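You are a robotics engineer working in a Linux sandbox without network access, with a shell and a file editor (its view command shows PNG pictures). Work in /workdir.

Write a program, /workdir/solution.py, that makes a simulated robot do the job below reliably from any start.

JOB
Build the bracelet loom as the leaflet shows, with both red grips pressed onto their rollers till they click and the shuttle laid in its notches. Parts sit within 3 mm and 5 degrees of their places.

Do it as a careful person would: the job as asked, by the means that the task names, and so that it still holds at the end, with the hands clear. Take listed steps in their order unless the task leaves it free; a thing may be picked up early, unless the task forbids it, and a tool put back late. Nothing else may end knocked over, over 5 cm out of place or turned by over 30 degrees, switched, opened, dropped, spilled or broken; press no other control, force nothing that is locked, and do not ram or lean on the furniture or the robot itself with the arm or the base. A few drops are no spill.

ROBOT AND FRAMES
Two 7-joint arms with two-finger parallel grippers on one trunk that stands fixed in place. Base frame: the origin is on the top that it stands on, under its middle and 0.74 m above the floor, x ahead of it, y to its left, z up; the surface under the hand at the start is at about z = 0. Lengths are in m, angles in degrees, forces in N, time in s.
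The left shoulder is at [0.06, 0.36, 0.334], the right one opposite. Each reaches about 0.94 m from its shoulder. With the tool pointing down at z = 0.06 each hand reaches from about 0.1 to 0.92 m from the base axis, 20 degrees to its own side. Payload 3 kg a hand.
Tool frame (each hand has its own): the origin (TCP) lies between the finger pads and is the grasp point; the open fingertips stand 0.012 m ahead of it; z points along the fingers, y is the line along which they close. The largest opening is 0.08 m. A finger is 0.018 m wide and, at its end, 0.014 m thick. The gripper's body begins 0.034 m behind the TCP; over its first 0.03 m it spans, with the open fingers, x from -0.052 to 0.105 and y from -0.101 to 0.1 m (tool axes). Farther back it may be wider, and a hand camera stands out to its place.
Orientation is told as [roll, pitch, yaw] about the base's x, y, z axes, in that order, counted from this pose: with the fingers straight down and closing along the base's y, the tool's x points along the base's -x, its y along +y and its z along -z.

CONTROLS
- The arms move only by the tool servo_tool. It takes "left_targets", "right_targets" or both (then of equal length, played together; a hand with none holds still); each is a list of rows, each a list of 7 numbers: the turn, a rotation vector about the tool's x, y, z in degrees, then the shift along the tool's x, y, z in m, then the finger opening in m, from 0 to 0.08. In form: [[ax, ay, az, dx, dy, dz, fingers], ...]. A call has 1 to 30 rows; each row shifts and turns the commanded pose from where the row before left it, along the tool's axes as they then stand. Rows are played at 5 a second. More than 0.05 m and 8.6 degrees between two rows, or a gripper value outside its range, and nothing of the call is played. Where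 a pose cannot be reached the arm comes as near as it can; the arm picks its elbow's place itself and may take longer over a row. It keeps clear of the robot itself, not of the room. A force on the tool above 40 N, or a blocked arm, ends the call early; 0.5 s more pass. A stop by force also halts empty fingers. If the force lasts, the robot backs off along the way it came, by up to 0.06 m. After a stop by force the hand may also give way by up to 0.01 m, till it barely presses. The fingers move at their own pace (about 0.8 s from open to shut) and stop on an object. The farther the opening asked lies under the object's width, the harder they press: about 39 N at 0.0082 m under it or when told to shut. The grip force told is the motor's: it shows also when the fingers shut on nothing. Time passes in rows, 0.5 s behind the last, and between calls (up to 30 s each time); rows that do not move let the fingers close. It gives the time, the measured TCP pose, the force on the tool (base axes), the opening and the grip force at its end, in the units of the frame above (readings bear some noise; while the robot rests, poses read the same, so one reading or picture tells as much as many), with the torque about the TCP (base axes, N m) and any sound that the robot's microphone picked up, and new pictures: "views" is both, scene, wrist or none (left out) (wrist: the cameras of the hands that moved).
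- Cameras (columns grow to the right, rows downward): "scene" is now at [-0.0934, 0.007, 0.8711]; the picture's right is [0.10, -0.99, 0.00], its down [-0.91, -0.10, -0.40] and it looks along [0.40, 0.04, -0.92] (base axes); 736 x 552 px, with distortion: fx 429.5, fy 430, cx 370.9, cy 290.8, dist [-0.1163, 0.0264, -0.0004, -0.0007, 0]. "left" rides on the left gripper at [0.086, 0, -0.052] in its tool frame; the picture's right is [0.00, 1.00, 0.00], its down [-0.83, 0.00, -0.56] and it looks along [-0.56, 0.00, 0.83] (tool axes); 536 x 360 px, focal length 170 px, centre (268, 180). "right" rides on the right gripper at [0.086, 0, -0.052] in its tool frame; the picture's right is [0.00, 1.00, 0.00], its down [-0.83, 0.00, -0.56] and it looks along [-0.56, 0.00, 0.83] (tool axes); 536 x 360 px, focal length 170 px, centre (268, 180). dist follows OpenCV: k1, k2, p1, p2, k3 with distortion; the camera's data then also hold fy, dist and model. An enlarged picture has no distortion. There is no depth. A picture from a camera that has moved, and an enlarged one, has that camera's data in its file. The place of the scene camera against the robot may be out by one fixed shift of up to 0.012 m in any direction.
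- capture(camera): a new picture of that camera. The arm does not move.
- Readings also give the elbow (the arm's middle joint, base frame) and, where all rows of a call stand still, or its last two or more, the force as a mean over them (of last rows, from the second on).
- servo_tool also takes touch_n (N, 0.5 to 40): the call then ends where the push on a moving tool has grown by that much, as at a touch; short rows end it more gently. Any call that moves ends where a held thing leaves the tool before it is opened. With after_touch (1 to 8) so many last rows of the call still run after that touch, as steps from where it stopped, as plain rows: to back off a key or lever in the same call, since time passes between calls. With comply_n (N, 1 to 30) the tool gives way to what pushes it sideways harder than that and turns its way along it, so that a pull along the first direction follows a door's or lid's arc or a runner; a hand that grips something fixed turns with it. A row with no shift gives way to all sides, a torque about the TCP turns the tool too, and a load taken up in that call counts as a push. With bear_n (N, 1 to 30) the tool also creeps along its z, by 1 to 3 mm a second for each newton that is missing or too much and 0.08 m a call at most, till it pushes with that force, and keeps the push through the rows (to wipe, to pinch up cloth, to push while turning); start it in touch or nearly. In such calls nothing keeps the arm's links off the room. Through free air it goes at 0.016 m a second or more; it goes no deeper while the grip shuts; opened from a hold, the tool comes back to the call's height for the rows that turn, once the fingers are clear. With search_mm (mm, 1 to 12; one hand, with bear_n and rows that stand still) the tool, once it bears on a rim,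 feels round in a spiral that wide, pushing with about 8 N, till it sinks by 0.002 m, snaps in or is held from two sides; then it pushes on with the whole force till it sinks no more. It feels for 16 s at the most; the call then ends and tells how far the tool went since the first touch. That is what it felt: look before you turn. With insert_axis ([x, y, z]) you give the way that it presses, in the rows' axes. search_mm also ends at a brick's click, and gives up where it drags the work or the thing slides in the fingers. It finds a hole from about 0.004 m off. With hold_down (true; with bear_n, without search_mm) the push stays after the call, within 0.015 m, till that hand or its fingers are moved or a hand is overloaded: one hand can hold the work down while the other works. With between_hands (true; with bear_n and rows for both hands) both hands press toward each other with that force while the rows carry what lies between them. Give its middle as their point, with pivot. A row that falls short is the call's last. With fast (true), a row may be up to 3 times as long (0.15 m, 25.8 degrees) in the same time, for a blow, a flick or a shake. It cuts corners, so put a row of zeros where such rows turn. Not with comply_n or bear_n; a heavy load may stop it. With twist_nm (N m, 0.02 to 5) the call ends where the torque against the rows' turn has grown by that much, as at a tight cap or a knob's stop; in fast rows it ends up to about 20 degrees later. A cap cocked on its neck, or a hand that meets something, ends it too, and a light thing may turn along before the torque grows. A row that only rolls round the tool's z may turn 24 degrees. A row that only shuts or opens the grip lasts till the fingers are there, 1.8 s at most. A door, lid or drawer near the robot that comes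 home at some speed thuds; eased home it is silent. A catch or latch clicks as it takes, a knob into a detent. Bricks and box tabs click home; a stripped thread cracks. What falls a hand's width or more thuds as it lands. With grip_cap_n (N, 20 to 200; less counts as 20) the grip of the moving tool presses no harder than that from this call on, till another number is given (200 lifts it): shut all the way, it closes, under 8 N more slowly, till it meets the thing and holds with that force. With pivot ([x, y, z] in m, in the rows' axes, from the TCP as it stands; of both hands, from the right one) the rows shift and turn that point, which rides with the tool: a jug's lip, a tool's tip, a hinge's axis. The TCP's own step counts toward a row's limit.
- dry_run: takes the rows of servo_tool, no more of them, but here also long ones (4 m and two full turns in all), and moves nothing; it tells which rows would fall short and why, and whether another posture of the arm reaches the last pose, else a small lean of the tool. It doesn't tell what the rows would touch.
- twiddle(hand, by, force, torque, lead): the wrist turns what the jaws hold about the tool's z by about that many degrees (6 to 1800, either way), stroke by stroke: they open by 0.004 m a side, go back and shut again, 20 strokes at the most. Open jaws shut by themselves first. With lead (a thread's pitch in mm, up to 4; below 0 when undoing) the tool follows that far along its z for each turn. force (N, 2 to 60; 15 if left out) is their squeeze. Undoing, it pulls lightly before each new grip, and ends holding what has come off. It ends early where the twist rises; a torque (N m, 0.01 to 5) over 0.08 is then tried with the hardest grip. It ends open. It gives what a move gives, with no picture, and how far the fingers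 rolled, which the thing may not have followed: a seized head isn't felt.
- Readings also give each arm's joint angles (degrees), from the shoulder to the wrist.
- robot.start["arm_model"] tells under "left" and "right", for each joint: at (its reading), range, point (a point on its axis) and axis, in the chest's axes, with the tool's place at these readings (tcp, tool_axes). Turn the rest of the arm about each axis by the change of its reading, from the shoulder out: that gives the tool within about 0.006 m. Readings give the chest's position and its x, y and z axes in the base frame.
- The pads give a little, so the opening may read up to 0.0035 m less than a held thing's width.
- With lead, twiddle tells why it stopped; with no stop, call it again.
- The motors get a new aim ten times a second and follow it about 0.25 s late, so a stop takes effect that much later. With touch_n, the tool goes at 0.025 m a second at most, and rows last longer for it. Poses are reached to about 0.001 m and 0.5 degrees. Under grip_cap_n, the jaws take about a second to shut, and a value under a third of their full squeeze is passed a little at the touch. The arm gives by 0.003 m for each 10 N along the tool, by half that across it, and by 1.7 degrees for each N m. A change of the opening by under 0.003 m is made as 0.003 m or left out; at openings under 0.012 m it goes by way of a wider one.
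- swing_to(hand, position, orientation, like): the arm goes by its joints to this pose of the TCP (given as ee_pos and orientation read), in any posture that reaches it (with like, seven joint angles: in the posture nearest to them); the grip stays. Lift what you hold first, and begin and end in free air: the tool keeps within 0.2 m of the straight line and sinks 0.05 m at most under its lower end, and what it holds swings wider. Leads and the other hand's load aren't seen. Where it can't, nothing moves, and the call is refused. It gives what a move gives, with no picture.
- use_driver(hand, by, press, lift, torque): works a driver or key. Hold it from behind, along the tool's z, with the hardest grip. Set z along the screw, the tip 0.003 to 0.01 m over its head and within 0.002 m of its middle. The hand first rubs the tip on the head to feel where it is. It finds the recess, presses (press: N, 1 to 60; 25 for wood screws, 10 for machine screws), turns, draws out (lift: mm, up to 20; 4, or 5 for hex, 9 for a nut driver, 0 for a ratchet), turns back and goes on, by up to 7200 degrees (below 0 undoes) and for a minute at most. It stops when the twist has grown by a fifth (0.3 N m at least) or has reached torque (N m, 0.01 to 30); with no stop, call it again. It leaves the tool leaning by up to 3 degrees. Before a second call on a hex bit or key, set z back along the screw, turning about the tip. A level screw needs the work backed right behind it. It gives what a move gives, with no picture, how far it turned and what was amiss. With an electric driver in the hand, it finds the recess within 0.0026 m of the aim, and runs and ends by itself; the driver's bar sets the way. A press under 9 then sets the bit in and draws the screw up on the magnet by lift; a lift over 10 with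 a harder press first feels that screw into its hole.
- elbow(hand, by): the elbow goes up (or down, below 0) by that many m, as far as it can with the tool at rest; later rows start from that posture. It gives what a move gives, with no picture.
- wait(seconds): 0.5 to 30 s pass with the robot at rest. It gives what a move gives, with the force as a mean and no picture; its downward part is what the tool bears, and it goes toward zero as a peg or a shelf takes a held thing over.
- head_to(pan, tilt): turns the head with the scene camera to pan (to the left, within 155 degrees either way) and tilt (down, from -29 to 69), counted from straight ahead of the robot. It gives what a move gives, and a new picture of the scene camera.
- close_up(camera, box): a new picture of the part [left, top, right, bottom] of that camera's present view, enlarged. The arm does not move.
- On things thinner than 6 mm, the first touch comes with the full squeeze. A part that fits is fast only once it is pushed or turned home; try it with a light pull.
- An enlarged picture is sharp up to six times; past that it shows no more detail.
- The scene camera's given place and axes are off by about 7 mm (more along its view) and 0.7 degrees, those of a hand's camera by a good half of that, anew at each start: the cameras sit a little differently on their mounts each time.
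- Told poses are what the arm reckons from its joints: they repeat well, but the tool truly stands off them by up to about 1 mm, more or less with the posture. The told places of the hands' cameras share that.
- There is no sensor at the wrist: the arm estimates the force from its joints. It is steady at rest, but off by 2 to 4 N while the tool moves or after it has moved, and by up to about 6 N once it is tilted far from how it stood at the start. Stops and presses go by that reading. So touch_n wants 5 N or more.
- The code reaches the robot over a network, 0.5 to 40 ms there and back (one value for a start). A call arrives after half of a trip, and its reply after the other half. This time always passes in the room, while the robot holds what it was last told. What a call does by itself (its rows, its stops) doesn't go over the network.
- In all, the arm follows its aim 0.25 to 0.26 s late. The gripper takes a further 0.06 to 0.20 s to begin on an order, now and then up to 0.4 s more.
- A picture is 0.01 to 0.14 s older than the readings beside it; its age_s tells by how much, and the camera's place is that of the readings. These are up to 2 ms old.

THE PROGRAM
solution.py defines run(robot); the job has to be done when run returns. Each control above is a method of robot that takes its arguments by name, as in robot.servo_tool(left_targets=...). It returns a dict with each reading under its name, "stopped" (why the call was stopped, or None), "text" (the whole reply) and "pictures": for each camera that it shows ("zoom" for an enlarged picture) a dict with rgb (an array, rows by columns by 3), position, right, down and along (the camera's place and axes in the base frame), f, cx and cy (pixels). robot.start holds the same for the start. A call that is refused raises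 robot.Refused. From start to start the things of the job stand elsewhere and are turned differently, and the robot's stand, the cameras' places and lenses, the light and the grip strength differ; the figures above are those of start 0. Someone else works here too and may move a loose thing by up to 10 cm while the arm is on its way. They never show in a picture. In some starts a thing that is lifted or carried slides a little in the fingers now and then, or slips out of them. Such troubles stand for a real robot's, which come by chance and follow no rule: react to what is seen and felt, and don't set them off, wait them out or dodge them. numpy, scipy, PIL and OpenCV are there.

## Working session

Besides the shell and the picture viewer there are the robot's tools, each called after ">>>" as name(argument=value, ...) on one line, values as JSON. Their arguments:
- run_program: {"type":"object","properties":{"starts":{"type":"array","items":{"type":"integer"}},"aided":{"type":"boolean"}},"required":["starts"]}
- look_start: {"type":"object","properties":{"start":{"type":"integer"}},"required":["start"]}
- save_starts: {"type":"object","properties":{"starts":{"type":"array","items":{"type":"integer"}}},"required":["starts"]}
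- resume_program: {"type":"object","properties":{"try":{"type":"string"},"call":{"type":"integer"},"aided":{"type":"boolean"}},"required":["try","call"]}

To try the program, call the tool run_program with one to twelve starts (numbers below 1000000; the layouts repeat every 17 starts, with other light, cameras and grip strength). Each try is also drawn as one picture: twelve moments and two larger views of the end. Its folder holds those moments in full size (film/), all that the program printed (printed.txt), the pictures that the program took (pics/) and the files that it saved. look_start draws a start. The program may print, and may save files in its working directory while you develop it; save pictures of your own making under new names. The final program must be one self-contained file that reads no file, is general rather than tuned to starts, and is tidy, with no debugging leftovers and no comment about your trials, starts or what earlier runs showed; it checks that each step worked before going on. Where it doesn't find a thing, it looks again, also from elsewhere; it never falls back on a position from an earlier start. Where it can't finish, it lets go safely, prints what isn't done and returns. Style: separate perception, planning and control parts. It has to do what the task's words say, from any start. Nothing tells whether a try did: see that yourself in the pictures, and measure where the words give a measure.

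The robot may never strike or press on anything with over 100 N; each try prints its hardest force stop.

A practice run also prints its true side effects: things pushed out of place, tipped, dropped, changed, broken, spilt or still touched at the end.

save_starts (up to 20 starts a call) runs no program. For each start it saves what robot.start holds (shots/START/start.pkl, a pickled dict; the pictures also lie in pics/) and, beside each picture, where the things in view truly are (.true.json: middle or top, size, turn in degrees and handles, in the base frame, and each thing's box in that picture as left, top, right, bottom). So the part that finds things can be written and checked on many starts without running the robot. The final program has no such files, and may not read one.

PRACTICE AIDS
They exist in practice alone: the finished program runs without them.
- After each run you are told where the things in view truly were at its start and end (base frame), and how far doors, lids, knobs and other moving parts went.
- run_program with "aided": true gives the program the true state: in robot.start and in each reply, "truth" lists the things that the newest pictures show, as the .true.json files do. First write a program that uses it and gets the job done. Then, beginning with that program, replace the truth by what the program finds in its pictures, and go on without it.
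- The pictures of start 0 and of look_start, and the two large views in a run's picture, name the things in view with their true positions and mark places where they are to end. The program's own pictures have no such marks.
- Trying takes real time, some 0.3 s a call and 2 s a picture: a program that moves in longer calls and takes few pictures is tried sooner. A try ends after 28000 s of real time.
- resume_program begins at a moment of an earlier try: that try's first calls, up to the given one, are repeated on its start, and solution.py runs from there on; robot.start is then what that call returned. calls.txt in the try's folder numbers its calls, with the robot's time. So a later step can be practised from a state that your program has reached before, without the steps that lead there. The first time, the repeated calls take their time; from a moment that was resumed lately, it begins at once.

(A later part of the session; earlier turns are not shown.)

View /tmp/a.png

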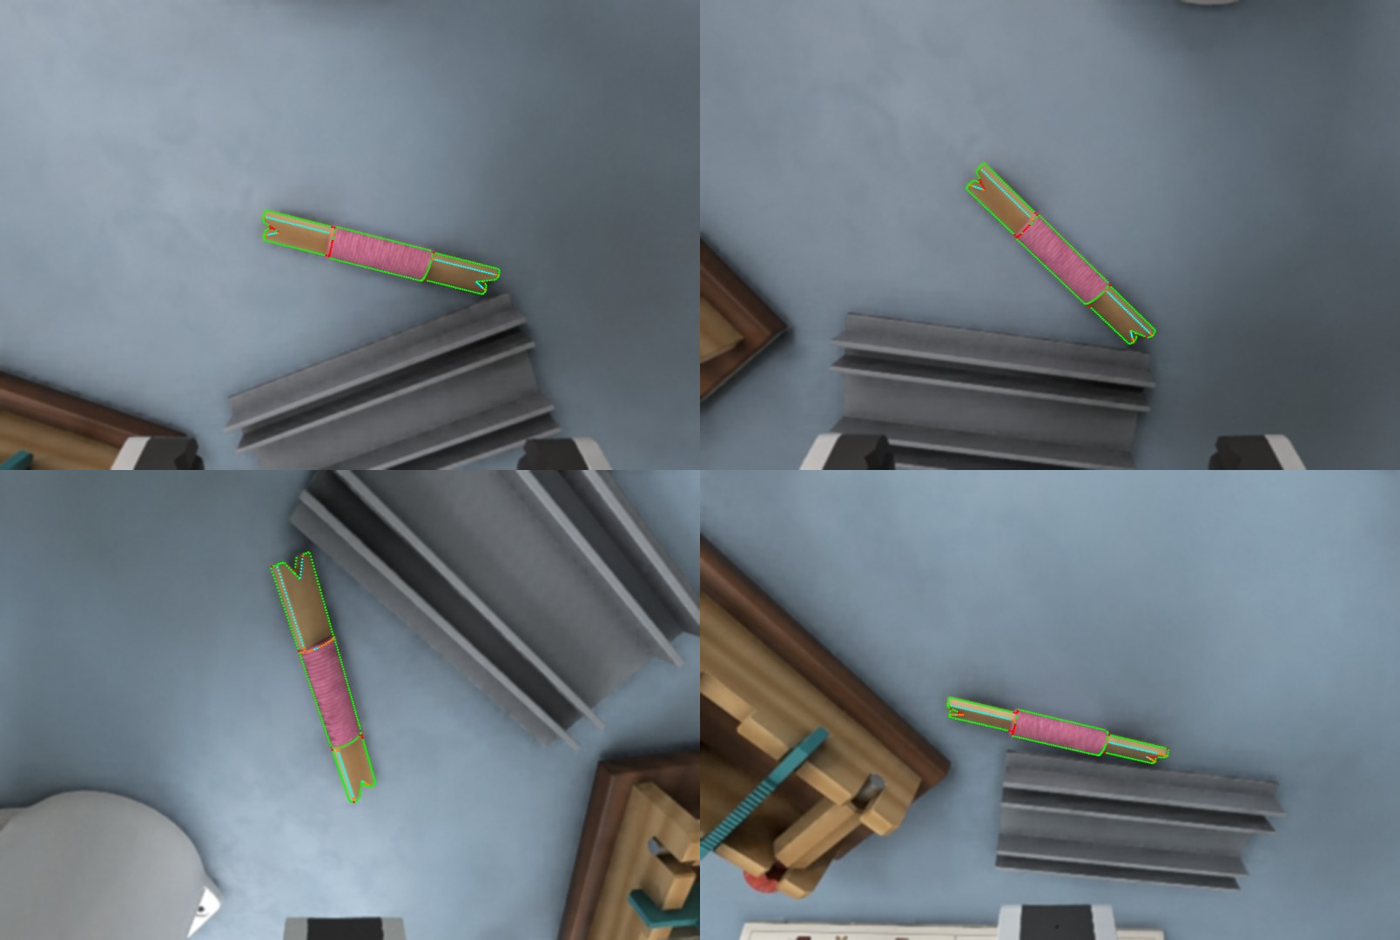

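```bash
cd /workdir; sed -n 420,763p dev/p3_planning.py
```

```text
               for grasp in grasps if is_workable(pose @ grasp.pose)]
    for cost, grasp in sorted(options, key=lambda option: option[0]):
        station = room.station(pose @ grasp.pose, grasp.width, entry) if cost < limit else None
        if station:
            holds.append(Hold(room.hand, grasp, station, cost + station.cost))
            limit = min(limit, holds[-1].cost + slack)
    return [hold for hold in holds if hold.cost <= limit]


def all_holds(rooms, kind, pose, entry=(0, 0, 0), slack=5.0):
    return [hold for room in rooms.values()
            for hold in plan_holds(room, grasps_of(kind), pose, entry, slack)]


def twin_grasps(kind, grasp):
    return [Pinch(twin @ grasp.pose, grasp.width, 0) for twin in kind.twins]


@dataclass
class Route:
    """How a part is taken and where it goes next: to its seat, the table or the other hand.

    The cost is that of the whole way to the seat.
    """
    first: Hold
    cost: float
    place: Station = None
    seat: Seat = None
    stage: np.ndarray = None
    handover: "Handover" = None


def plan_carry(rooms, kind, holds, pose, entry=(0, 0, 0), limit=np.inf):
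    """Of some holds on a part, the one with which the same hand gets it to a pose most easily."""
    best = None
    for hold in sorted(holds, key=lambda hold: hold.cost):
        grasps = twin_grasps(kind, hold.grasp) if hold.cost < limit else ()
        place = cheapest(plan_holds(rooms[hold.hand], grasps, pose, entry, limit=limit - hold.cost))
        if place:
            limit = hold.cost + place.cost
            best = Route(hold, limit, place.station)
    return best


def free_spots(things, radius, breadth):
    """Places on the table up to some way to either side, the roomiest and handiest first."""
    xs, ys = np.arange(0.16, 0.5, 0.02), np.arange(-breadth, breadth + MM, 0.02)
    spots = np.array(list(itertools.product(xs, ys, [0])))
    space = cdist(spots, [place * LEVEL for place in SHOULDERS.values()]).min(axis=1) - 0.16
    for shape, pose in [*things, (TRUNK, IDENTITY)]:
        corners = apply(pose, shape.corners)
        outline = cv2.convexHull(np.float32(corners[:, :2]))
        distances = [-cv2.pointPolygonTest(outline, tuple(spot[:2]), True) for spot in spots]
        space = np.minimum(space, np.array(distances) - 0.03 * (corners[:, 2].max() > 0.045))
    merits = np.minimum(space, radius + 0.07) - 0.1 * abs(spots[:, 1])
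    merits[space < radius + 0.012] = -np.inf
    while merits.max() > -np.inf:
        spot = spots[merits.argmax()]
        merits[np.linalg.norm(spots - spot, axis=1) < 0.15] = -np.inf
        yield spot


def plan_staging(rooms, kind, holds, onward, keep_off=()):
    """Where to put a held part down so that it can be taken again with one of the onward holds."""
    best = None
    things = [*rooms["left"].things, *keep_off]
    spots = itertools.islice(free_spots(things, kind.shape.radius, BOTH_HANDS_BREADTH), 3)
    lies_without_rest = kind.lies[1:] if kind.rest else kind.lies
    for lie, spot, yaw in itertools.product(lies_without_rest, spots, turns("z", 8)):
        stage, limit = shift(*spot) @ yaw @ lie, best.cost - 0.3 if best else np.inf
        there = plan_carry(rooms, kind, holds, moved(stage, MM * UP), limit=limit)
        if there:
            again = plan_carry(rooms, kind, onward, stage, limit=limit - there.cost)
            cost = there.cost + (again.cost if again else DEAD_END_COST)
            best = cheapest([best, replace(there, cost=cost, stage=stage)])
    return best and replace(best, cost=best.cost + REGRASP_COST)


def plan_let_go(room, radius):
    """A posture high over a free spot of the table, or None."""
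    breadths = BOTH_HANDS_BREADTH, ONE_HAND_BREADTH
    for space, breadth in itertools.product((radius, radius / 2, 0), breadths):
        choices = (room.free_posture(shift(*spot[:2], radius + 0.08) @ yaw @ FINGERS_DOWN)
                   for spot in free_spots(room.things, space, breadth) for yaw in turns("z", 8))
        for joints in sorted((joints for joints in choices if joints is not None), key=discomfort):
            if room.can_reach(joints):
                return joints
    return None


@dataclass
class Handover:
    """The taker's grasp, and for each hand its opening and its posture before they meet."""
    grasp: Pinch
    postures: dict
    cost: float


def sharing_gap(first, second):
    """The clearance between two hands while either one comes to a part that the other holds."""
    def coming(grasp):
        opening = min(WIDEST, grasp.width + HANDOVER_SPARE)
        return [solid for back in (0, 0.015, 0.03)
                for solid in gripper_solids(grasp.pose @ shift(z=-back), opening)]

    shut = [gripper_solids(grasp.pose, grasp.width) for grasp in (first, second)]
    least = gap(*shut)
    if least < SHARING_GAP:
        return least
    return min(least, gap(coming(first), shut[1]), gap(coming(second), shut[0]))


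def plan_meeting(things, shape, giver, given, taken):
    """Where in the air two hands can both hold a part with their grasps; or None."""
    taker, grasps = OTHER[giver], {giver: given.pose, OTHER[giver]: taken.pose}
    wrists = [apply(grasps[hand], (0, 0, -0.15)) for hand in HANDS]
    left_to_right, _ = Rotation.align_vectors([(0, 1, 0)], [wrists[0] - wrists[1]])
    abreast, options = make_pose(left_to_right.as_matrix(), 0), []
    for place, yaw, spin in itertools.product(MEETING_PLACES, (0, -30, 30), turns("y", 12)):
        pose = shift(*place) @ turn("z", yaw) @ spin @ abreast @ shift(*-shape.middle)
        choices = [postures(hand, pose @ grasps[hand]) for hand in (giver, taker)]
        if all(len(choice) for choice in choices):
            joints = [choice[discomfort(choice).argmin()] for choice in choices]
            options.append((sum(map(discomfort, joints)) + 10 * (place[2] - 0.15), pose, *joints))
    for cost, pose, giving, taking in sorted(options, key=lambda option: option[0])[:15]:
        before = nearest_posture(taker, pose @ taken.pose @ shift(z=-HANDOVER_STROKE), taking)
        after = nearest_posture(giver, pose @ given.pose @ shift(z=-HANDOVER_STROKE), giving)
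        if cost > 100 or before is None or after is None:
            continue
        alone = [(Room(giver, things), giving, [(shape, inverse(given.pose))]),
                 (Room(giver, things), after, []), (Room(taker, things), before, [])]
        together = Room(taker, things, giving, given.width)
        if (all(room.gripper_gap(tool_at(room.hand, joints), WIDEST, load) > 0.025
                and room.arm_gap(joints, WIDEST, load) > 0.02 for room, joints, load in alone)
                and together.links_gap(arm_balls(taker, taking)) > 0.02):
            return Handover(taken, {giver: giving, taker: before}, cost)
    return None


def plan_handover(rooms, kind, holds, onward):
    """How to pass a held part to the other hand so that it has one of the onward holds."""
    def wrist(grasp):
        return apply(grasp.pose, (0, 0, -0.12))

    pairs, routes = [], []
    for hold, place in itertools.product(holds, onward):
        for taken in twin_grasps(kind, place.grasp) if hold.hand != place.hand else ():
            apart = np.linalg.norm(wrist(hold.grasp) - wrist(taken))
            if apart > 0.16:
                pairs.append((hold.cost + place.cost + 2 * ramp(apart, 0.24, 0.16), hold, taken))
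    for cost, hold, taken in sorted(pairs, key=lambda pair: pair[0])[:3000]:
        clearance = sharing_gap(hold.grasp, taken)
        if clearance >= SHARING_GAP:
            things = rooms[hold.hand].things
            meeting = plan_meeting(things, kind.shape, hold.hand, hold.grasp, taken)
            cost += REGRASP_COST + 2 * ramp(clearance, AMPLE, SHARING_GAP)
            routes.append(meeting and Route(hold, cost + meeting.cost, handover=meeting))
            if len(routes) >= (5 if any(routes) else 15):
                break
    return cheapest(routes)


def plan_route(rooms, holds, seat, loom):
    """The easiest way to a seat for a part that can be held in these ways; or None."""
    kind, goal, entry = seat.kind, loom @ seat.pose, seat.entry(loom)
    route = plan_carry(rooms, kind, holds, goal, entry)
    if holds and (not route or route.cost > REGRASP_COST + 4):
        regrasp = plan_handover if kind.rest else plan_staging
        route = cheapest([route, regrasp(rooms, kind, holds, all_holds(rooms, kind, goal, entry))])
    return route and replace(route, seat=seat)


def foremost_tip(tool, direction):
    """The middle of that part of the shut fingertips which lies farthest in a direction."""
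    corners = np.vstack([apply(pose, shape.pieces[0]) for shape, pose in finger_solids(tool, 0)])
    return corners[corners @ direction > (corners @ direction).max() - MM].mean(axis=0)


def pushing_tools(point, direction):
    """Costs and poses of a tool whose shut fingertips can push a point in a level direction."""
    backs, asides, rolls = (5, 15, 30, 45), range(-40, 41, 20), range(0, 360, 90)
    for back, aside, roll in itertools.product(backs, asides, rolls):
        tool = (turn("z", heading(direction)) @ turn("x", aside) @ turn("y", -back) @ FINGERS_DOWN
                @ turn("z", roll))
        cost = abs(back - 20) / 30 + (aside / 35) ** 2 + roll % 180 / 90
        yield cost, moved(tool, point - foremost_tip(tool, direction))


@dataclass
class Squeeze:
    """For each hand the station just off an end of a roller and the direction of its push."""
    stations: dict
    directions: dict
    cost: float


def mutual_gap(left, right):
    """The clearance of the arms, with shut fingers, at and above two stations."""
    least = AMPLE
    for joints, other in itertools.product(*((s.joints, s.hover_joints) for s in (left, right))):
        least = min(least, Room("left", [], other, 0).arm_gap(joints, 0)) if least > 0 else least
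    return least


def plan_squeeze(rooms, grip, seat):
    """The easiest way to push a grip toward its seat and the axle's far tip against it, or None."""
    def pushes(hand, end, direction):
        for cost, tool in pushing_tools(end - STAND_OFF * direction, direction):
            easiest = discomfort(postures(hand, tool)).min(initial=IMPOSSIBLE)
            yield cost + easiest + rooms[hand].wariness(tool), tool

    ends = [apply(grip, (GRIP.shape.low[0] - MM, 0, 0)),
            apply(seat @ inverse(GRIP_ON_ROLLER), (AXLE_TAIL * MM, 0, 0))]
    along, pairs, best = unit(ends[1] - ends[0]), [], None
    for hands in (HANDS, HANDS[::-1]):
        directions = dict(zip(hands, (along, -along)))
        options = [pushes(hand, end, directions[hand]) for hand, end in zip(hands, ends)]
        pairs += [(a[0] + b[0], dict(zip(hands, (a[1], b[1]))), directions)
                  for a, b in itertools.product(*options) if a[0] + b[0] < IMPOSSIBLE]
    for cost, tools, directions in sorted(pairs, key=lambda pair: pair[0]):
        if best and cost >= best.cost:
            break
        left, right = (rooms[hand].station(tools[hand], None) for hand in HANDS)
        clearance = left and right and mutual_gap(left, right)
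        if clearance and clearance > 6 * MM:
            cost += 4 * ramp(clearance, AMPLE, 6 * MM) ** 2
            best = cheapest([best, Squeeze({"left": left, "right": right}, directions, cost)])
    return best


def loom_solids(loom, seats):
    return [(BASE.shape, loom), *((seat.kind.shape, loom @ seat.pose) for seat in seats)]


def building_cost(things, loom, seats, limit):
    """How hard it is to fill some seats of a loom at a pose; counted up to a limit."""
    cost = 0.0
    for seat in sorted(seats, key=lambda seat: (loom @ seat.pose)[0, 3]):
        before, pose = loom_solids(loom, seats_before(seat)), loom @ seat.pose
        rooms = rooms_among(things + before)
        plans = [cheapest(all_holds(rooms, seat.kind, pose, seat.entry(loom), slack=0))]
        if seat.kind is GRIP and plans[0]:
            rooms = rooms_among([*things, *before, (GRIP.shape, pose)])
            plans.append(plan_squeeze(rooms, pose, pose))
        cost += sum((plan.cost if plan else DEAD_END_COST) ** 2 / 2 for plan in plans)
        if cost > limit:
            break
    return cost


def taking_cost(things, kind, pose):
    """How hard it may be to take a part whose place is only known to a few millimetres."""
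    rooms, poses = rooms_among(things), [moved(pose, 4 * MM * way[:3, 0]) for way in turns("z", 3)]
    holds = [cheapest(all_holds(rooms, kind, nearby, slack=0)) for nearby in poses]
    return max(hold.cost if hold else DEAD_END_COST for hold in holds)


def in_the_way(solids, start, end, shape=BASE.shape):
    """True if something stands where a shape would slide from one pose to another."""
    first, *later = ((shape, between(start, end, share)) for share in np.linspace(0, 1, 6))
    return any(gap(later, [solid]) < min(0.01, gap([first], [solid]) - MM) for solid in solids)


def fingertip_tools(kind, pose, way):
    """Poses of shut fingertips that have backed out of a part along a way, from the table up.

    Each comes with how far toward an end of the part it is, as a share of the way there.
    """
    def meets(tool):
        way_down = (gripper_solids(moved(tool, height * UP), 0) for height in (0, 0.01, 0.025))
        return any(part.gap(solids, 3 * MM) < 3 * MM for solids in way_down)

    shape, shares = kind.shape, (0, -0.35, 0.35, -0.65, 0.65, -0.85, 0.85)
    part, half_length = Obstacles([(shape, pose)]), (shape.high - shape.middle) * (1, 0, 0)
    tilts = [turn("y", angle) for angle in (0, -25, 25, 40, 60)] + [turn("x", -25), turn("x", 25)]
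    for share, yaw, tilt in itertools.product(shares, turns("z", 24), tilts):
        tool, place = yaw @ FINGERS_DOWN @ tilt, apply(pose, shape.middle + share * half_length)
        tool = moved(tool, place * LEVEL + 2.5 * MM * UP - foremost_tip(tool, -UP))
        would_ride_up = tool[:2, 2] @ way[:2] > 0.5 * abs(tool[2, 2])
        if not would_ride_up:
            while meets(tool):
                tool = moved(tool, 3 * MM * way)
            yield abs(share), tool


@dataclass
class Drag:
    """A level stroke of shut fingertips that bear on a part, or else rake it from behind."""
    hand: str
    start: Station
    stroke: np.ndarray
    bears: bool
    cost: float


def plan_drag(rooms, kind, pose, lengths):
    """How to draw a part that cannot be gripped to where it can; or None."""
    @functools.cache
    def tools_toward(*direction):
        raking = [(lean(tool) / 25 + 4 * share, tool, False)
                  for share, tool in fingertip_tools(kind, pose, -np.array(direction))]
        return sorted(raking + bearing, key=lambda option: option[0])

    bearing = [(lean(tool) / 25 + 3 * abs(share - kind.bearing_share) + HOPELESS, tool, True)
               for share, tool in fingertip_tools(kind, pose, UP)]
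    things, strokes, lifted, best = rooms["left"].things, [], moved(pose, 3 * MM * UP), None
    for way, length in itertools.product(turns("z", 12), lengths):
        direction = (levelled(pose) @ way)[:3, 0]
        if not in_the_way(things, lifted, moved(lifted, length * direction), kind.shape):
            end = moved(pose, length * direction)
            flat = nearest_lie(kind, end)
            end = flat if gap([(kind.shape, flat)], things) > 0 else end
            detour = length + np.linalg.norm(end[:2, 3] - CLEARING) * 1.5
            strokes.append((taking_cost(things, kind, end) + 10 * detour, direction, length))
    for outlook, direction, length in sorted(strokes, key=lambda option: option[0]):
        options = () if best and outlook > best.cost else tools_toward(*direction)
        for (cost, tool, bears), room in itertools.product(options, rooms.values()):
            limit, stroke = best.cost - outlook - cost if best else np.inf, length * direction
            start = room.station(tool, None) if limit > 0 else None
            if start and start.cost < limit and room.can_sweep(start, stroke):
                best = Drag(room.hand, start, stroke, bears, outlook + cost + start.cost)
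    return best


@dataclass
class Site:
    """Which way round the loom is built on its base, and where it should stand for the rollers."""
    start: np.ndarray
    end: np.ndarray
    cost: float


def plan_site(things, small_parts, start, seats):
    """The best site for filling some seats; the base is only slid where the arms need room."""
    directions = heading(CLEARING - start[:2, 3]) + np.array([0, -30, 30, -60, 60])
    best = Site(start, start, building_cost(things, start, seats, np.inf))
    for length, direction, yaw in itertools.product(SLIDE_COSTS, directions, (0, -23, 23)):
        end = moved(start @ turn("z", yaw), length * turn("z", direction)[:3, 0])
        cost = SLIDE_COSTS[length]
        if cost + 1 < best.cost and not in_the_way([*things, (TRUNK, IDENTITY)], start, end):
            cost += abs(yaw) / 20 + 3 * sum(in_the_way([part], start, end) for part in small_parts)
            cost += building_cost(things, end, seats, best.cost - cost)
            best = cheapest([best, Site(start, end, cost)])
    return best
```

```bash
cd /workdir; sed -n 215,500p dev/p4_control.py
```

```text
            if joints is not goals[hand] and np.abs(self.rig.joints(hand) - joints).max() > 10:
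                log("OFF POSTURE", hand, (self.rig.joints(hand) - joints).round())
                return False
        return True

    def travel(self, goals):
        """Brings one arm or both to their postures."""
        if not any(self._try_travel(goals) for _ in range(4)):
            raise Snag("the arms do not keep to their way")

    def send(self, hand, joints):
        """Brings one arm to a posture, with the other one out of its way."""
        self.travel({OTHER[hand]: PARKED, hand: joints})

    def park(self):
        self.travel({hand: PARKED for hand in HANDS})

    def rise(self, hand, height, **options):
        tool = self.rig.aims[hand]
        if tool[2, 3] < height:
            self.rig.move_by(hand, (height - tool[2, 3]) * UP, **options)


class Lookout:
    """Takes pictures and keeps the world up to date with them."""

    def __init__(self, rig, arms, world):
        self.rig, self.arms, self.world = rig, arms, world
        self.pictures = dict(rig.reading["pictures"])
        self.casts, self.head_turns = {}, itertools.cycle(HEAD_TURNS)
        self.mounts = {camera: Correction() for camera in self.pictures}

    def view(self, camera, points=None):
        """A new picture, enlarged round some points if they are given."""
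        window, state, mount = None, self.rig.state(), self.mounts[camera]
        if points is not None:
            pose = told_pose(self.pictures[camera], camera, state) @ mount.local
            window = window_round(self.pictures[camera], apply(inverse(pose), points))
        picture = self.rig.picture(camera, window)
        if camera not in self.casts:
            self.casts[camera] = table_chroma(picture["rgb"])
        return View(picture, camera, mount, self.casts[camera], state)

    def views_of(self, points, asides, hands=HANDS):
        """Pictures of some points from each hand's camera, from one side for each aside."""
        views = []
        for hand in hands:
            for joints in plan_looks(self.arms.rooms()[hand], points.mean(axis=0), asides):
                if not self.world.held(hand):
                    self.arms.send(hand, joints)
                    self.rig.rest()
                    views.append(self.view(hand, points))
        return views

    def turn_head(self):
        """Gives the scene camera another view of the table."""
        self.pictures["scene"], self.casts = self.rig.turn_head(*next(self.head_turns)), {}

    def calibrate(self):
        """Finds the base, and from its edges how each camera sits on its mount."""
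        world, scene = self.world, self.view("scene")
        for mount in self.mounts.values():
            mount.local = IDENTITY
        hits = ColourSearch(scene, BASE, []).candidates()
        if not hits:
            raise Setback("the base is not in view")
        world.furniture = [find_leaflet(scene), Body(UNSURVEYED, IDENTITY)]
        base = Body(BASE.shape, hits[0][1])
        around = padded(BASE.shape, base.local, 0.035)
        views = self.views_of(around, (-0.12, 0.12, 0))
        self.arms.park()
        spreads = {base: RIGHT_ON_TABLE, **{self.mounts[h]: HAND_MOUNT for h in HANDS}}
        fit(views, [base], spreads, reaches=(30 * MM, *COARSE, *FINE[:2]))
        fit(views, [base], {**spreads, **{view.play: ARM_PLAY for view in views}})
        scene = self.view("scene", around)
        slack = int(0.045 * scene.scale(around[0]))
        _, seen = ColourSearch(scene, BASE, []).slide(base.local, slack)
        scene.mount.local = inverse(scene.told) @ moved(scene.pose(), (base.local - seen)[:3, 3])
        fit([scene], [base], {scene.mount: SCENE_MOUNT})
        scores = [agreement([view], [base]) for view in views + [scene]]
        log("cal", np.array(scores), tw(base.local), {c: tw(m.local) for c, m in self.mounts.items()})
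        if len(views) < 4 or min(scores) < CONVINCING:
            raise Setback("the cameras do not agree on the base")
        world.base, world.furniture = base, [find_leaflet(self.view("scene"))]

    def anchor_scene_camera(self):
        """Trues the scene camera on the outermost parts, as the hands' cameras have them."""
        world, anchors = self.world, [self.world.base]
        self.take_stock()
        for hand, outermost in zip(HANDS, (max, min)) if world.loose() else ():
            part = outermost(world.loose(), key=lambda part: part.local[1, 3])
            if self.views_of(padded(part.shape, part.local, 0.02), (0,), [hand]):
                self.confirm(part, hand)
                anchors.append(part)
        self.arms.park()
        views = [self.view("scene", padded(body.shape, body.local, 0.02)) for body in anchors]
        spreads = {self.mounts["scene"]: SCENE_MOUNT} | dict.fromkeys(anchors, (0.3,) * 6)
        fit(views, anchors, spreads, world.bodies(), COARSE[1:] + FINE)
        log("anchored", tw(self.mounts["scene"].local), agreement(views, anchors, world.bodies()))

    def find_loom(self):
        """Makes sure of where the loom stands; returns a view of it."""
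        world, known = self.world, self.world.base.local

        def trial(pose, reaches):
            view, world.base.local = self.view("scene", padded(BASE.shape, pose, 0.06)), pose
            return world.fit_loom([view], reaches), world.base.local, view

        trials = [trial(known, FINE)]
        if trials[0][0] < CERTAIN:
            search = ColourSearch(self.view("scene"), BASE, world.loose())
            for _, pose in search.candidates(0.2)[:1]:
                trials += [trial(pose @ twin, COARSE + FINE) for twin in BASE.twins]
        score, pose, view = max(trials, key=lambda found: found[0] + 0.1 * (found is trials[0]))
        log("scene loom", [round(float(t[0]), 2) for t in trials], tw(inverse(known) @ pose))
        world.base.local = levelled(pose if score > CONVINCING else known)
        return view

    def inspect(self, part, views=()):
        """Checks that a part is in its seat, in doubt from more sides; if not, it is loose."""
        world, seat = self.world, part.seat
        score, pose = world.fit_seated(views, part) if views else (0, None)
        if views: log("INSPECT", seat.name, [v.camera for v in views], round(score, 2), tw(inverse(world.base.local @ seat.pose) @ pose))
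        show(views, [part], world)
        if score < CONVINCING or not sits_in(seat, inverse(world.base.local) @ pose):
            views = self.views_of(padded(part.shape, part.pose(), 0.04), (0, 0))
            self.arms.park()
            score, pose = world.fit_seated(views, part)
            log("EXAMINE", seat.name, round(score, 2), tw(inverse(world.base.local @ seat.pose) @ pose))
            show(views, [part], world)
        world.lay(part, pose)
        if score < CONVINCING:
            world.forget(part)
        if score < CONVINCING or not part.seat:
            raise Setback(f"the {seat.name} is not in its seat")

    def take_stock(self):
        """Finds the parts afresh, as they lie on the table or stand in their rests."""
        self.arms.park()
        world, overview = self.world, self.view("scene")
        world.parts, world.rests = [], []
        for kind in world.missing():
            others = world.bodies(*world.rests)
            for _, pose in ColourSearch(overview, kind, others).candidates()[:3]:
                close = self.view("scene", padded(kind.shape, pose, 0.02))
                score, pose = identify(close, kind, apply(pose, kind.shape.middle), 0.012, others)
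                log("found", kind.name, round(score, 2), tw(pose))
                if score > CONVINCING:
                    world.add(kind, pose)
                    break

    def hunt(self, overview):
        """Follows up the patches of a missing part's colour in a view, each from several sides."""
        world = self.world
        for kind in world.missing():
            mask = unexplained(overview, kind.colour, world.bodies())
            for pixel, _ in itertools.islice(patches(overview, mask, kind.shape.radius), 3):
                place = overview.on_plane(pixel, 0.03)
                around = place + (kind.shape.radius + 0.05) * UNIT_BALL
                views = self.views_of(around, (0, 0))
                self.arms.park()
                score, pose = locate([*views, self.view("scene", around)], kind, place, world)
                log("HUNTED", kind.name, len(views), round(score, 2), tw(pose), place, true_miss(self.rig, kind, pose))
                show(views, [Part(kind, pose)], world)
                if score > CONVINCING + 0.15 * (not views):
                    world.add(kind, pose)
                    break

    def search(self):
        """Looks over the table with the hands' cameras for as long as a part is missing."""
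        for x, y in SEARCH_PLACES:
            for hand in (HANDS if y > 0 else HANDS[::-1]) if self.world.missing() else ():
                looks = plan_looks(self.arms.rooms()[hand], np.array([x, y, 0]), (0,), 0.3)
                if looks and not self.world.held(hand):
                    self.arms.send(hand, looks[0])
                    self.rig.rest()
                    self.hunt(self.view(hand))
                    break

    def survey(self):
        """Brings the world up to date with the arms out of the way."""
        world = self.world
        self.arms.park()
        view = self.find_loom()
        for part in world.seated():
            if world.looks_disturbed(view, part):
                self.inspect(part)
        log("scene seats", *[round(float(part.last_agreement), 2) for part in self.world.seated()])
        overview = self.view("scene")
        for part in world.loose():
            others = world.bodies(part, *world.rests)
            if ColourSearch(overview, part.kind, others).is_gone(part.local):
                log("gone", part.kind.name)
                world.forget(part)
        self.hunt(overview)
        self.search()

    def confirm(self, part, hand):
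        """Measures a loose part anew with a hand's camera."""
        world, kind = self.world, part.kind
        view = self.view(hand, padded(part.shape, part.local, 0.025))
        trial = functools.partial(try_lying, view, kind, world.bodies(part))
        score, pose = either_way(kind, trial, part.local)
        log("confirm", part.kind.name, round(score, 2), tw(inverse(part.local) @ pose))
        if score < CERTAIN:
            middle, others = apply(part.local, part.shape.middle), world.bodies(part, *world.rests)
            other_score, other_pose = identify(view, kind, middle, 0.02, others)
            log("identified", round(other_score, 2), tw(inverse(part.local) @ nearest_twin(kind, other_pose, part.local)))
            if other_score > score + 0.1:
                score, pose = other_score, nearest_twin(kind, other_pose, part.local)
        part.local = pose
        show([view], [part], world)
        if score < CONVINCING:
            world.forget(part)
            raise Setback(f"the {kind.name} is not where it was")

    def measure_hold(self, hand, views=None):
        """Measures how a part sits in a hand; False if the pictures do not show it there."""
        world, part, tools = self.world, self.world.held(hand), self.rig.state().tools
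        views = views or [self.view(hand, padded(part.shape, part.pose(tools), 0.025))]
        score = world.fit_held(views, hand)
        show(views, [part, world.base, *world.seated()], world)
        return score > LIKELY


class LoomWatch:
    """Measures the loom as a working hand's camera has it, helped by one that stands still."""

    def __init__(self, eyes, cameras):
        self.eyes, self.cameras, self.views = eyes, cameras, []

    def measure(self, points=None):
        """Fits the loom to new views of some points; returns the views."""
        world, known, trials = self.eyes.world, self.eyes.world.base.local, []
        views = [self.eyes.view(camera, points) for camera in self.cameras]
        for view, earlier in zip(views[1:], self.views[1:]):
            view.inherit_play(earlier)
        base, play = world.base, views[-1].play
        for reaches, handicap in ((FINE, 0), (COARSE + FINE, 0.1)):
            base.local, play.local = known, play.expected()
            trials.append((world.fit_loom(views, reaches) - handicap, base.local, play.local))
            log("loom", round(trials[-1][0], 2), "base", tw(inverse(levelled(known)) @ world.base.local), "play", tw(views[-1].play.local))
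            if trials[-1][0] > CERTAIN:
                break
        score, base.local, play.local = best_of(trials)
        if score < LIKELY:
            base.local = known
            raise Snag("the loom is not seen where it was")
        self.views = views
        return views


class Hands:
    """What the hands do with the parts."""

    def __init__(self, rig, arms, eyes, world):
        self.rig, self.arms, self.eyes, self.world = rig, arms, eyes, world
        self.last_setback = None

    def is_empty(self, hand):
        return self.rig.opening(hand) < 2.5 * MM

    @contextlib.contextmanager
    def _working_at(self, stations):
        """Blames the stations for a snag or a repeated setback, unless a part has slipped out."""
        try:
            yield
        except Setback as setback:
            is_repeated, self.last_setback = str(setback) == self.last_setback, str(setback)
            has_slipped = any(self.world.held(hand) and self.is_empty(hand) for hand in HANDS)
            if (isinstance(setback, Snag) or is_repeated) and not has_slipped:
                self.world.snags += [(hand, station.tool) for hand, station in stations.items()]
            raise

    def _close_on(self, hand, tool, width):
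        """Goes the last stretch to a tool pose and shuts the fingers on something of a width."""
        rig = self.rig
        if not rig.play(hand, tool, touch_n=TOUCH):
            rig.settle(hand, tool)
        elif separation(rig.tool(hand), tool)[0] > 1.5 * MM:
            raise Snag(f"the {hand} hand touched something on its way in")
        miss = to_twist(inverse(tool) @ rig.tool(hand)) * (1, 0, 1, 0, 1, 0)
        rig.fingers(hand, 0)
        if abs(rig.opening(hand) + MM - width) > 3.5 * MM:
            raise Snag(f"the {hand} fingers did not close on the part")
        return tool @ from_twist(miss)
```

```bash
cd /workdir; sed -n 500,763p dev/p4_control.py; cat dev/offline.py
```

```text
        return tool @ from_twist(miss)

    def _release(self, hand, station):
        rig = self.rig
        rig.fingers(hand, station.opening)
        way_up = [station.lane.above(rig.aims[hand], height) for height in (0.014, HOVER)]
        rig.glide(hand, *way_up, stride=0.015)

    def take(self, part, hold):
        """Looks at a loose part from above, grips it and lifts it."""
        rig, hand, grasp, lane = self.rig, hold.hand, hold.grasp, hold.station.lane
        with self._working_at({hand: hold.station}):
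            rig.fingers(hand, hold.station.opening)
            self.arms.send(hand, hold.station.hover_joints)
            rig.rest()
            for height in (0.035, 0.033):
                self.eyes.confirm(part, hand)
                distance, angle = separation(part.local @ grasp.pose, hold.station.tool)
                if distance > 7 * MM or angle > 7:
                    raise Setback(f"the {part.kind.name} has been moved")
                rig.settle(hand, lane.above(part.local @ grasp.pose, height))
            tool = self._close_on(hand, part.local @ grasp.pose, grasp.width)
            aim = rig.aims[hand]
            if rig.play(hand, lane.above(aim, 0.02), touch_n=2 * TOUCH):
                rig.play(hand, aim, touch_n=TOUCH)
                raise Snag(f"the {part.kind.name} does not come along")
            self.world.grab(hand, part, inverse(tool) @ part.local, grasp.width)
            rig.glide(hand, lane.above(aim, HOVER), stride=0.012)

    def drag(self, part, plan):
        """Draws a part along with shut fingertips; it then has to be found again."""
        rig, hand, tool, lane = self.rig, plan.hand, plan.start.tool, plan.start.lane
        # Should the part stay where it is, the next stroke must not be the same.
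        self.world.snags.append((hand, tool))
        rig.fingers(hand, 0)
        self.arms.send(hand, plan.start.hover_joints)
        self.world.forget(part)
        way_down = lane.above(tool, 0.015), moved(tool, -0.012 * plan.bears * UP)
        is_on_top = rig.play(hand, *way_down, stride=3 * MM, touch_n=TOUCH)
        bearing = dict(bear_n=TOUCH, insert_axis=rig.downward(hand)) if is_on_top else {}
        rig.move_by(hand, plan.stroke, stride=4 * MM, touch_n=3 * TOUCH, **bearing)
        clear = moved(rig.aims[hand], 4 * MM * (UP - unit(plan.stroke)))
        rig.glide(hand, clear, moved(clear, HOVER * UP), stride=0.015)

    def put_down(self, hand, station, pose):
        """Lays the held part on the table at a pose."""
        rig = self.rig
        with self._working_at({hand: station}):
            self.arms.send(hand, station.hover_joints)
            rig.rest()
            self.eyes.measure_hold(hand)
            part = self.world.held(hand)
            tool = self._tool_for(hand, pose, station)
            rig.glide(hand, station.lane.above(tool, 0.015))
            rig.settle(hand, moved(tool, 0.008 * UP))
            rig.move_by(hand, -0.016 * UP, stride=MM, touch_n=TOUCH)
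            log("put", tw(inverse(tool) @ rig.tool(hand)))
            self.world.lay(part, pose)
            self._release(hand, station)

    def let_go(self, hand):
        """Lays whatever a hand holds on a free spot of the table, by touch alone."""
        rig, part = self.rig, self.world.held(hand)
        joints = plan_let_go(self.arms.rooms()[hand], part.shape.radius)
        if joints is None:
            raise Setback(f"there is no room to put the {part.kind.name} down")
        self.arms.send(hand, joints)
        rig.move_by(hand, -rig.aims[hand][2, 3] * UP, stride=3 * MM, touch_n=TOUCH)
        self.world.forget(part)
        rig.fingers(hand, WIDEST)
        rig.glide(hand, moved(rig.aims[hand], HOVER * UP), stride=0.015)

    def hand_over(self, giver, plan):
        """Passes the held part to the other hand; the giver only lets go once that has it."""
        rig, world, taker, part = self.rig, self.world, OTHER[giver], self.world.held(giver)
        planned = world.in_hand(giver) @ plan.grasp.pose
        rig.fingers(taker, min(WIDEST, plan.grasp.width + HANDOVER_SPARE))
        self.arms.travel(plan.postures)
        rig.rest()
        seen = self.eyes.measure_hold(giver)
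        if not seen or separation(planned, world.in_hand(giver) @ plan.grasp.pose)[0] > 4 * MM:
            raise Setback(f"the {part.kind.name} has slid in the fingers")
        pose, leaver = part.pose(rig.state().tools), taker
        try:
            tool = self._close_on(taker, pose @ plan.grasp.pose, plan.grasp.width)
            world.grab(taker, part, inverse(tool) @ pose, plan.grasp.width)
            leaver = giver
        finally:
            if rig.finger_aims[leaver] == 0:
                rig.fingers(leaver, min(WIDEST, rig.opening(leaver) + HANDOVER_SPARE))
            rig.play(leaver, rig.aims[leaver] @ shift(z=-HANDOVER_STROKE), stride=0.012)

    def _tool_for(self, hand, pose, station):
        """The tool pose that puts the held part at a pose, if that is near the planned one."""
        in_hand, kind = self.world.in_hand(hand), self.world.held(hand).kind
        tool = nearest_twin(kind, pose, station.tool @ in_hand) @ inverse(in_hand)
        distance, angle = separation(tool, station.tool)
        if distance > 7 * MM or angle > 4:
            raise Setback(f"the {kind.name} has slid in the fingers or its place has moved")
        return tool

    def _watcher(self, hand, seat, station):
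        """A posture in which the other hand's camera watches the work, else the parked one."""
        loom = self.world.base.local
        rooms = [self.arms.room(OTHER[hand], joints, self.world.held(hand))
                 for joints in (station.joints, station.hover_joints)]
        outside = -seat.depth * seat.way_in(loom)
        points = apply(loom @ seat.pose, seat.kind.shape.probes) + outside
        joints = plan_watch(rooms, points, moved(station.tool, outside))
        return PARKED if joints is None else joints

    def _poise(self, hand, seat, station, watch):
        """Lines the held part up just outside its seat; returns the tool's pose once it is in."""
        rig, world, part = self.rig, self.world, self.world.held(hand)
        for clearance in (0.012, 0.003, 0.002):
            poses = world.base.local @ seat.pose, part.pose(rig.state().tools)
            points = np.vstack([padded(part.shape, pose, 0.03) for pose in poses])
            if not self.eyes.measure_hold(hand, watch.measure(points)):
                raise Setback(f"the {part.kind.name} is not seen in the hand")
            tool = self._tool_for(hand, world.base.local @ seat.pose, station)
            outside = moved(tool, -(seat.depth + clearance) * seat.way_in(world.base.local))
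            if separation(rig.aims[hand], outside)[0] > 5 * MM:
                rig.glide(hand, outside, touch_n=1.5 * TOUCH)
            rig.settle(hand, outside)
        return tool

    def _feel_in(self, hand, tool):
        """Lowers the held part until it bears, feeling for the way in; True if it got home."""
        rig = self.rig

        def left():
            return rig.tool(hand)[2, 3] - tool[2, 3]

        for _ in range(3):
            before = left()
            rig.move_by(hand, -(before + 3.5 * MM) * UP, stride=2 * MM, touch_n=TOUCH)
            log("felt", round(left() * 1000, 2), tw(inverse(tool) @ rig.tool(hand)))
            if left() > HOME and not self.is_empty(hand):
                rig.play(hand, rig.aims[hand], rig.aims[hand], bear_n=10, search_mm=3,
                         insert_axis=rig.downward(hand))
                log("searched", round(left() * 1000, 2), tw(inverse(tool) @ rig.tool(hand)))
            if left() < HOME or left() > before - MM or self.is_empty(hand):
                break
        return left() < HOME

    def _centre(self, hand, tool, along):
        """Takes back how far a held part has drifted in a direction in which its seat is open."""
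        rig = self.rig
        drift = (rig.tool(hand) - tool)[:3, 3] @ along
        if abs(drift) > 1.2 * MM:
            log("CENTRE", round(drift * 1000, 1))
            eased = moved(rig.aims[hand], 2 * MM * UP)
            rig.play(hand, eased, moved(eased, -drift * along), stride=MM, touch_n=TOUCH)
            rig.move_by(hand, -5 * MM * UP, stride=MM, touch_n=TOUCH)

    def _slip_on(self, hand, seat, watch):
        """Slides a held grip onto its axle; True if it went on rather than shoved the loom."""
        rig, world = self.rig, self.world
        direction = seat.way_in(world.base.local)
        around = padded(GRIP.shape, world.base.local @ seat.pose, 0.05)

        def left():
            return (world.base.local @ seat.pose - world.held(hand).pose(rig.state().tools))[:3, 3]

        for force in (TOUCH, 1.5 * TOUCH):
            stroke = left() @ direction - 1.5 * MM
            rig.move_by(hand, stroke * direction, stride=2 * MM, touch_n=force)
            watch.measure(around)
            log("slipped", -left() @ world.base.local[:3, :3] * 1000)
            if not seat.depth / 2 < np.linalg.norm(left()) < seat.depth - 2.5 * MM:
                break
        return np.linalg.norm(left()) < seat.depth / 2

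    def insert(self, hand, seat, station):
        """Puts the held part into a seat, lets go of it and checks that it sits there."""
        rig, world, part = self.rig, self.world, self.world.held(hand)
        watcher, is_in = self._watcher(hand, seat, station), False
        watch = LoomWatch(self.eyes, [hand] if watcher is PARKED else [hand, OTHER[hand]])
        with self._working_at({hand: station}):
            rig.fingers(OTHER[hand], WIDEST)
            self.arms.travel({hand: station.hover_joints, OTHER[hand]: watcher})
            rig.rest()
            tool = self._poise(hand, seat, station, watch)
            outside = moved(rig.aims[hand], -0.01 * seat.way_in(world.base.local))
            try:
                is_in = (self._slip_on(hand, seat, watch) if seat.kind is GRIP
                         else self._feel_in(hand, tool))
            finally:
                if not is_in:
                    rig.play(hand, outside, touch_n=2 * TOUCH)
            if not is_in:
                raise Snag(f"the {seat.name} does not go in")
        if seat.kind is SHUTTLE:
            self._centre(hand, tool, (world.base.local @ seat.pose)[:3, 0])
        world.lay(part, world.base.local @ seat.pose)
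        self._release(hand, station)
        rig.rest()
        self.eyes.inspect(part, watch.measure(padded(part.shape, part.pose(), 0.03)))

    def squeeze(self, grip, plan):
        """Presses a grip home with one hand while the other bears against the axle's far end."""
        rig, world, loom, ready = self.rig, self.world, self.world.base.local, {}
        roller = padded(ROLLER.shape, loom @ grip.seat.pose @ inverse(GRIP_ON_ROLLER), 0.05)
        with self._working_at(plan.stations):
            for hand in HANDS:
                rig.fingers(hand, 0)
            self.arms.travel({hand: plan.stations[hand].hover_joints for hand in HANDS})
            rig.rest()
            for hand, station in plan.stations.items():
                LoomWatch(self.eyes, [hand, OTHER[hand]]).measure(roller)
                ready[hand] = world.base.local @ inverse(loom) @ station.tool
            for hand in HANDS:
                rig.glide(hand, moved(ready[hand], 0.05 * UP), ready[hand], touch_n=TOUCH)
                rig.settle(hand, ready[hand])
            heard, force = self._press_together(ready, plan.directions)
            # A grip that clicked before it was lost from sight and found again cannot click twice.
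            grip.clicked = heard or (force > FIRMEST and grip.seat in world.clicked_seats)
            rig.nudge({hand: HOVER * UP for hand in HANDS}, 5)
            world.lay(grip, world.base.local @ grip.seat.pose)
            if not grip.clicked:
                raise Snag(f"the {grip.seat.name} did not click")
            world.clicked_seats.add(grip.seat)

    def _press_together(self, starts, directions):
        """Closes both hands in evenly until there is a click, and draws them back.

        Returns whether the click came, and the force that was reached.
        """
        rig = self.rig
        clicks, aims, stride = rig.clicks, dict(rig.aims), STAND_OFF - MM
        for _ in range(25):
            gone = {hand: (rig.tool(hand) - starts[hand])[:3, 3] for hand in HANDS}
            closed = np.mean([gone[hand] @ directions[hand] for hand in HANDS])
            stopped = rig.nudge({hand: stride * direction + 0.5 * (closed * direction - gone[hand])
                                 for hand, direction in directions.items()})
            force, stride = -np.mean([rig.force(hand) @ directions[hand] for hand in HANDS]), MM
            log("squeeze", round(closed * 1000, 1), round(force, 1), [(gone[h] @ self.world.base.local[:3, :3] * 1000).round(1).tolist() for h in HANDS])
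            if rig.clicks > clicks or stopped or force > FIRMEST:
                break
        rig.nudge({hand: (aims[hand] - rig.aims[hand])[:3, 3] + closed * direction
                   for hand, direction in directions.items()}, 5)
        rig.nudge({hand: (aims[hand] - rig.aims[hand])[:3, 3] for hand in HANDS}, 3)
        return rig.clicks > clicks, float(force)

    def slide_loom(self, side, route, end):
        """Takes the loom by a side and slides it over the table to a pose."""
        rig, world, hold = self.rig, self.world, route.first
        hand, held_at = hold.hand, side.local @ hold.grasp.pose
        with self._working_at({hand: hold.station}):
            rig.fingers(hand, hold.station.opening)
            self.arms.send(hand, hold.station.hover_joints)
            rig.rest()
            LoomWatch(self.eyes, [hand]).measure()
            rig.glide(hand, moved(world.base.local @ held_at, 0.04 * UP))
            self._close_on(hand, world.base.local @ held_at, hold.grasp.width)
            start, before = levelled(world.base.local), rig.tool(hand)
            steps = [moved(between(start, end, share) @ inverse(start) @ rig.aims[hand], MM * UP)
                     for share in np.linspace(0, 1, 25)]
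            stopped = rig.play(hand, *steps, touch_n=3 * TOUCH)
            rig.move_by(hand, -4 * MM * UP, stride=MM, touch_n=TOUCH)
            world.base.local = levelled(rig.tool(hand) @ inverse(before) @ start)
            self._release(hand, route.place)
            if stopped:
                raise Snag("the loom does not slide")
exec(open('/workdir/dev/common.py').read())
def log(*a): print(*a)
def show(*a): pass
_N=[0,0]
_s=open('/workdir/dev/zdebug.py').read(); exec(_s[_s.index('def restore'):_s.index('#END')] if '#END' in _s else _s[_s.index('def restore'):])
class Fake:
    def __init__(s): s.start=pickle.load(open('/workdir/shots/0/start.pkl','rb'))
def builder(ck,**joints):
    b=Builder(Fake()); restore(b,pickle.load(open(ck,'rb')))
    for h in HANDS: setq(b,h,joints.get(h,PARKED))
    return b
def setq(b,h,q):
    T=joint_frames(h,q)[-1]; r=b.rig.reading
    r[h+'_joint angles']=list(q); r[h+'_ee_pos']=T[:3,3]; r[h+'_orientation']=Rotation.from_matrix((T@FINGERS_DOWN)[:3,:3]).as_euler('xyz',degrees=True)
```

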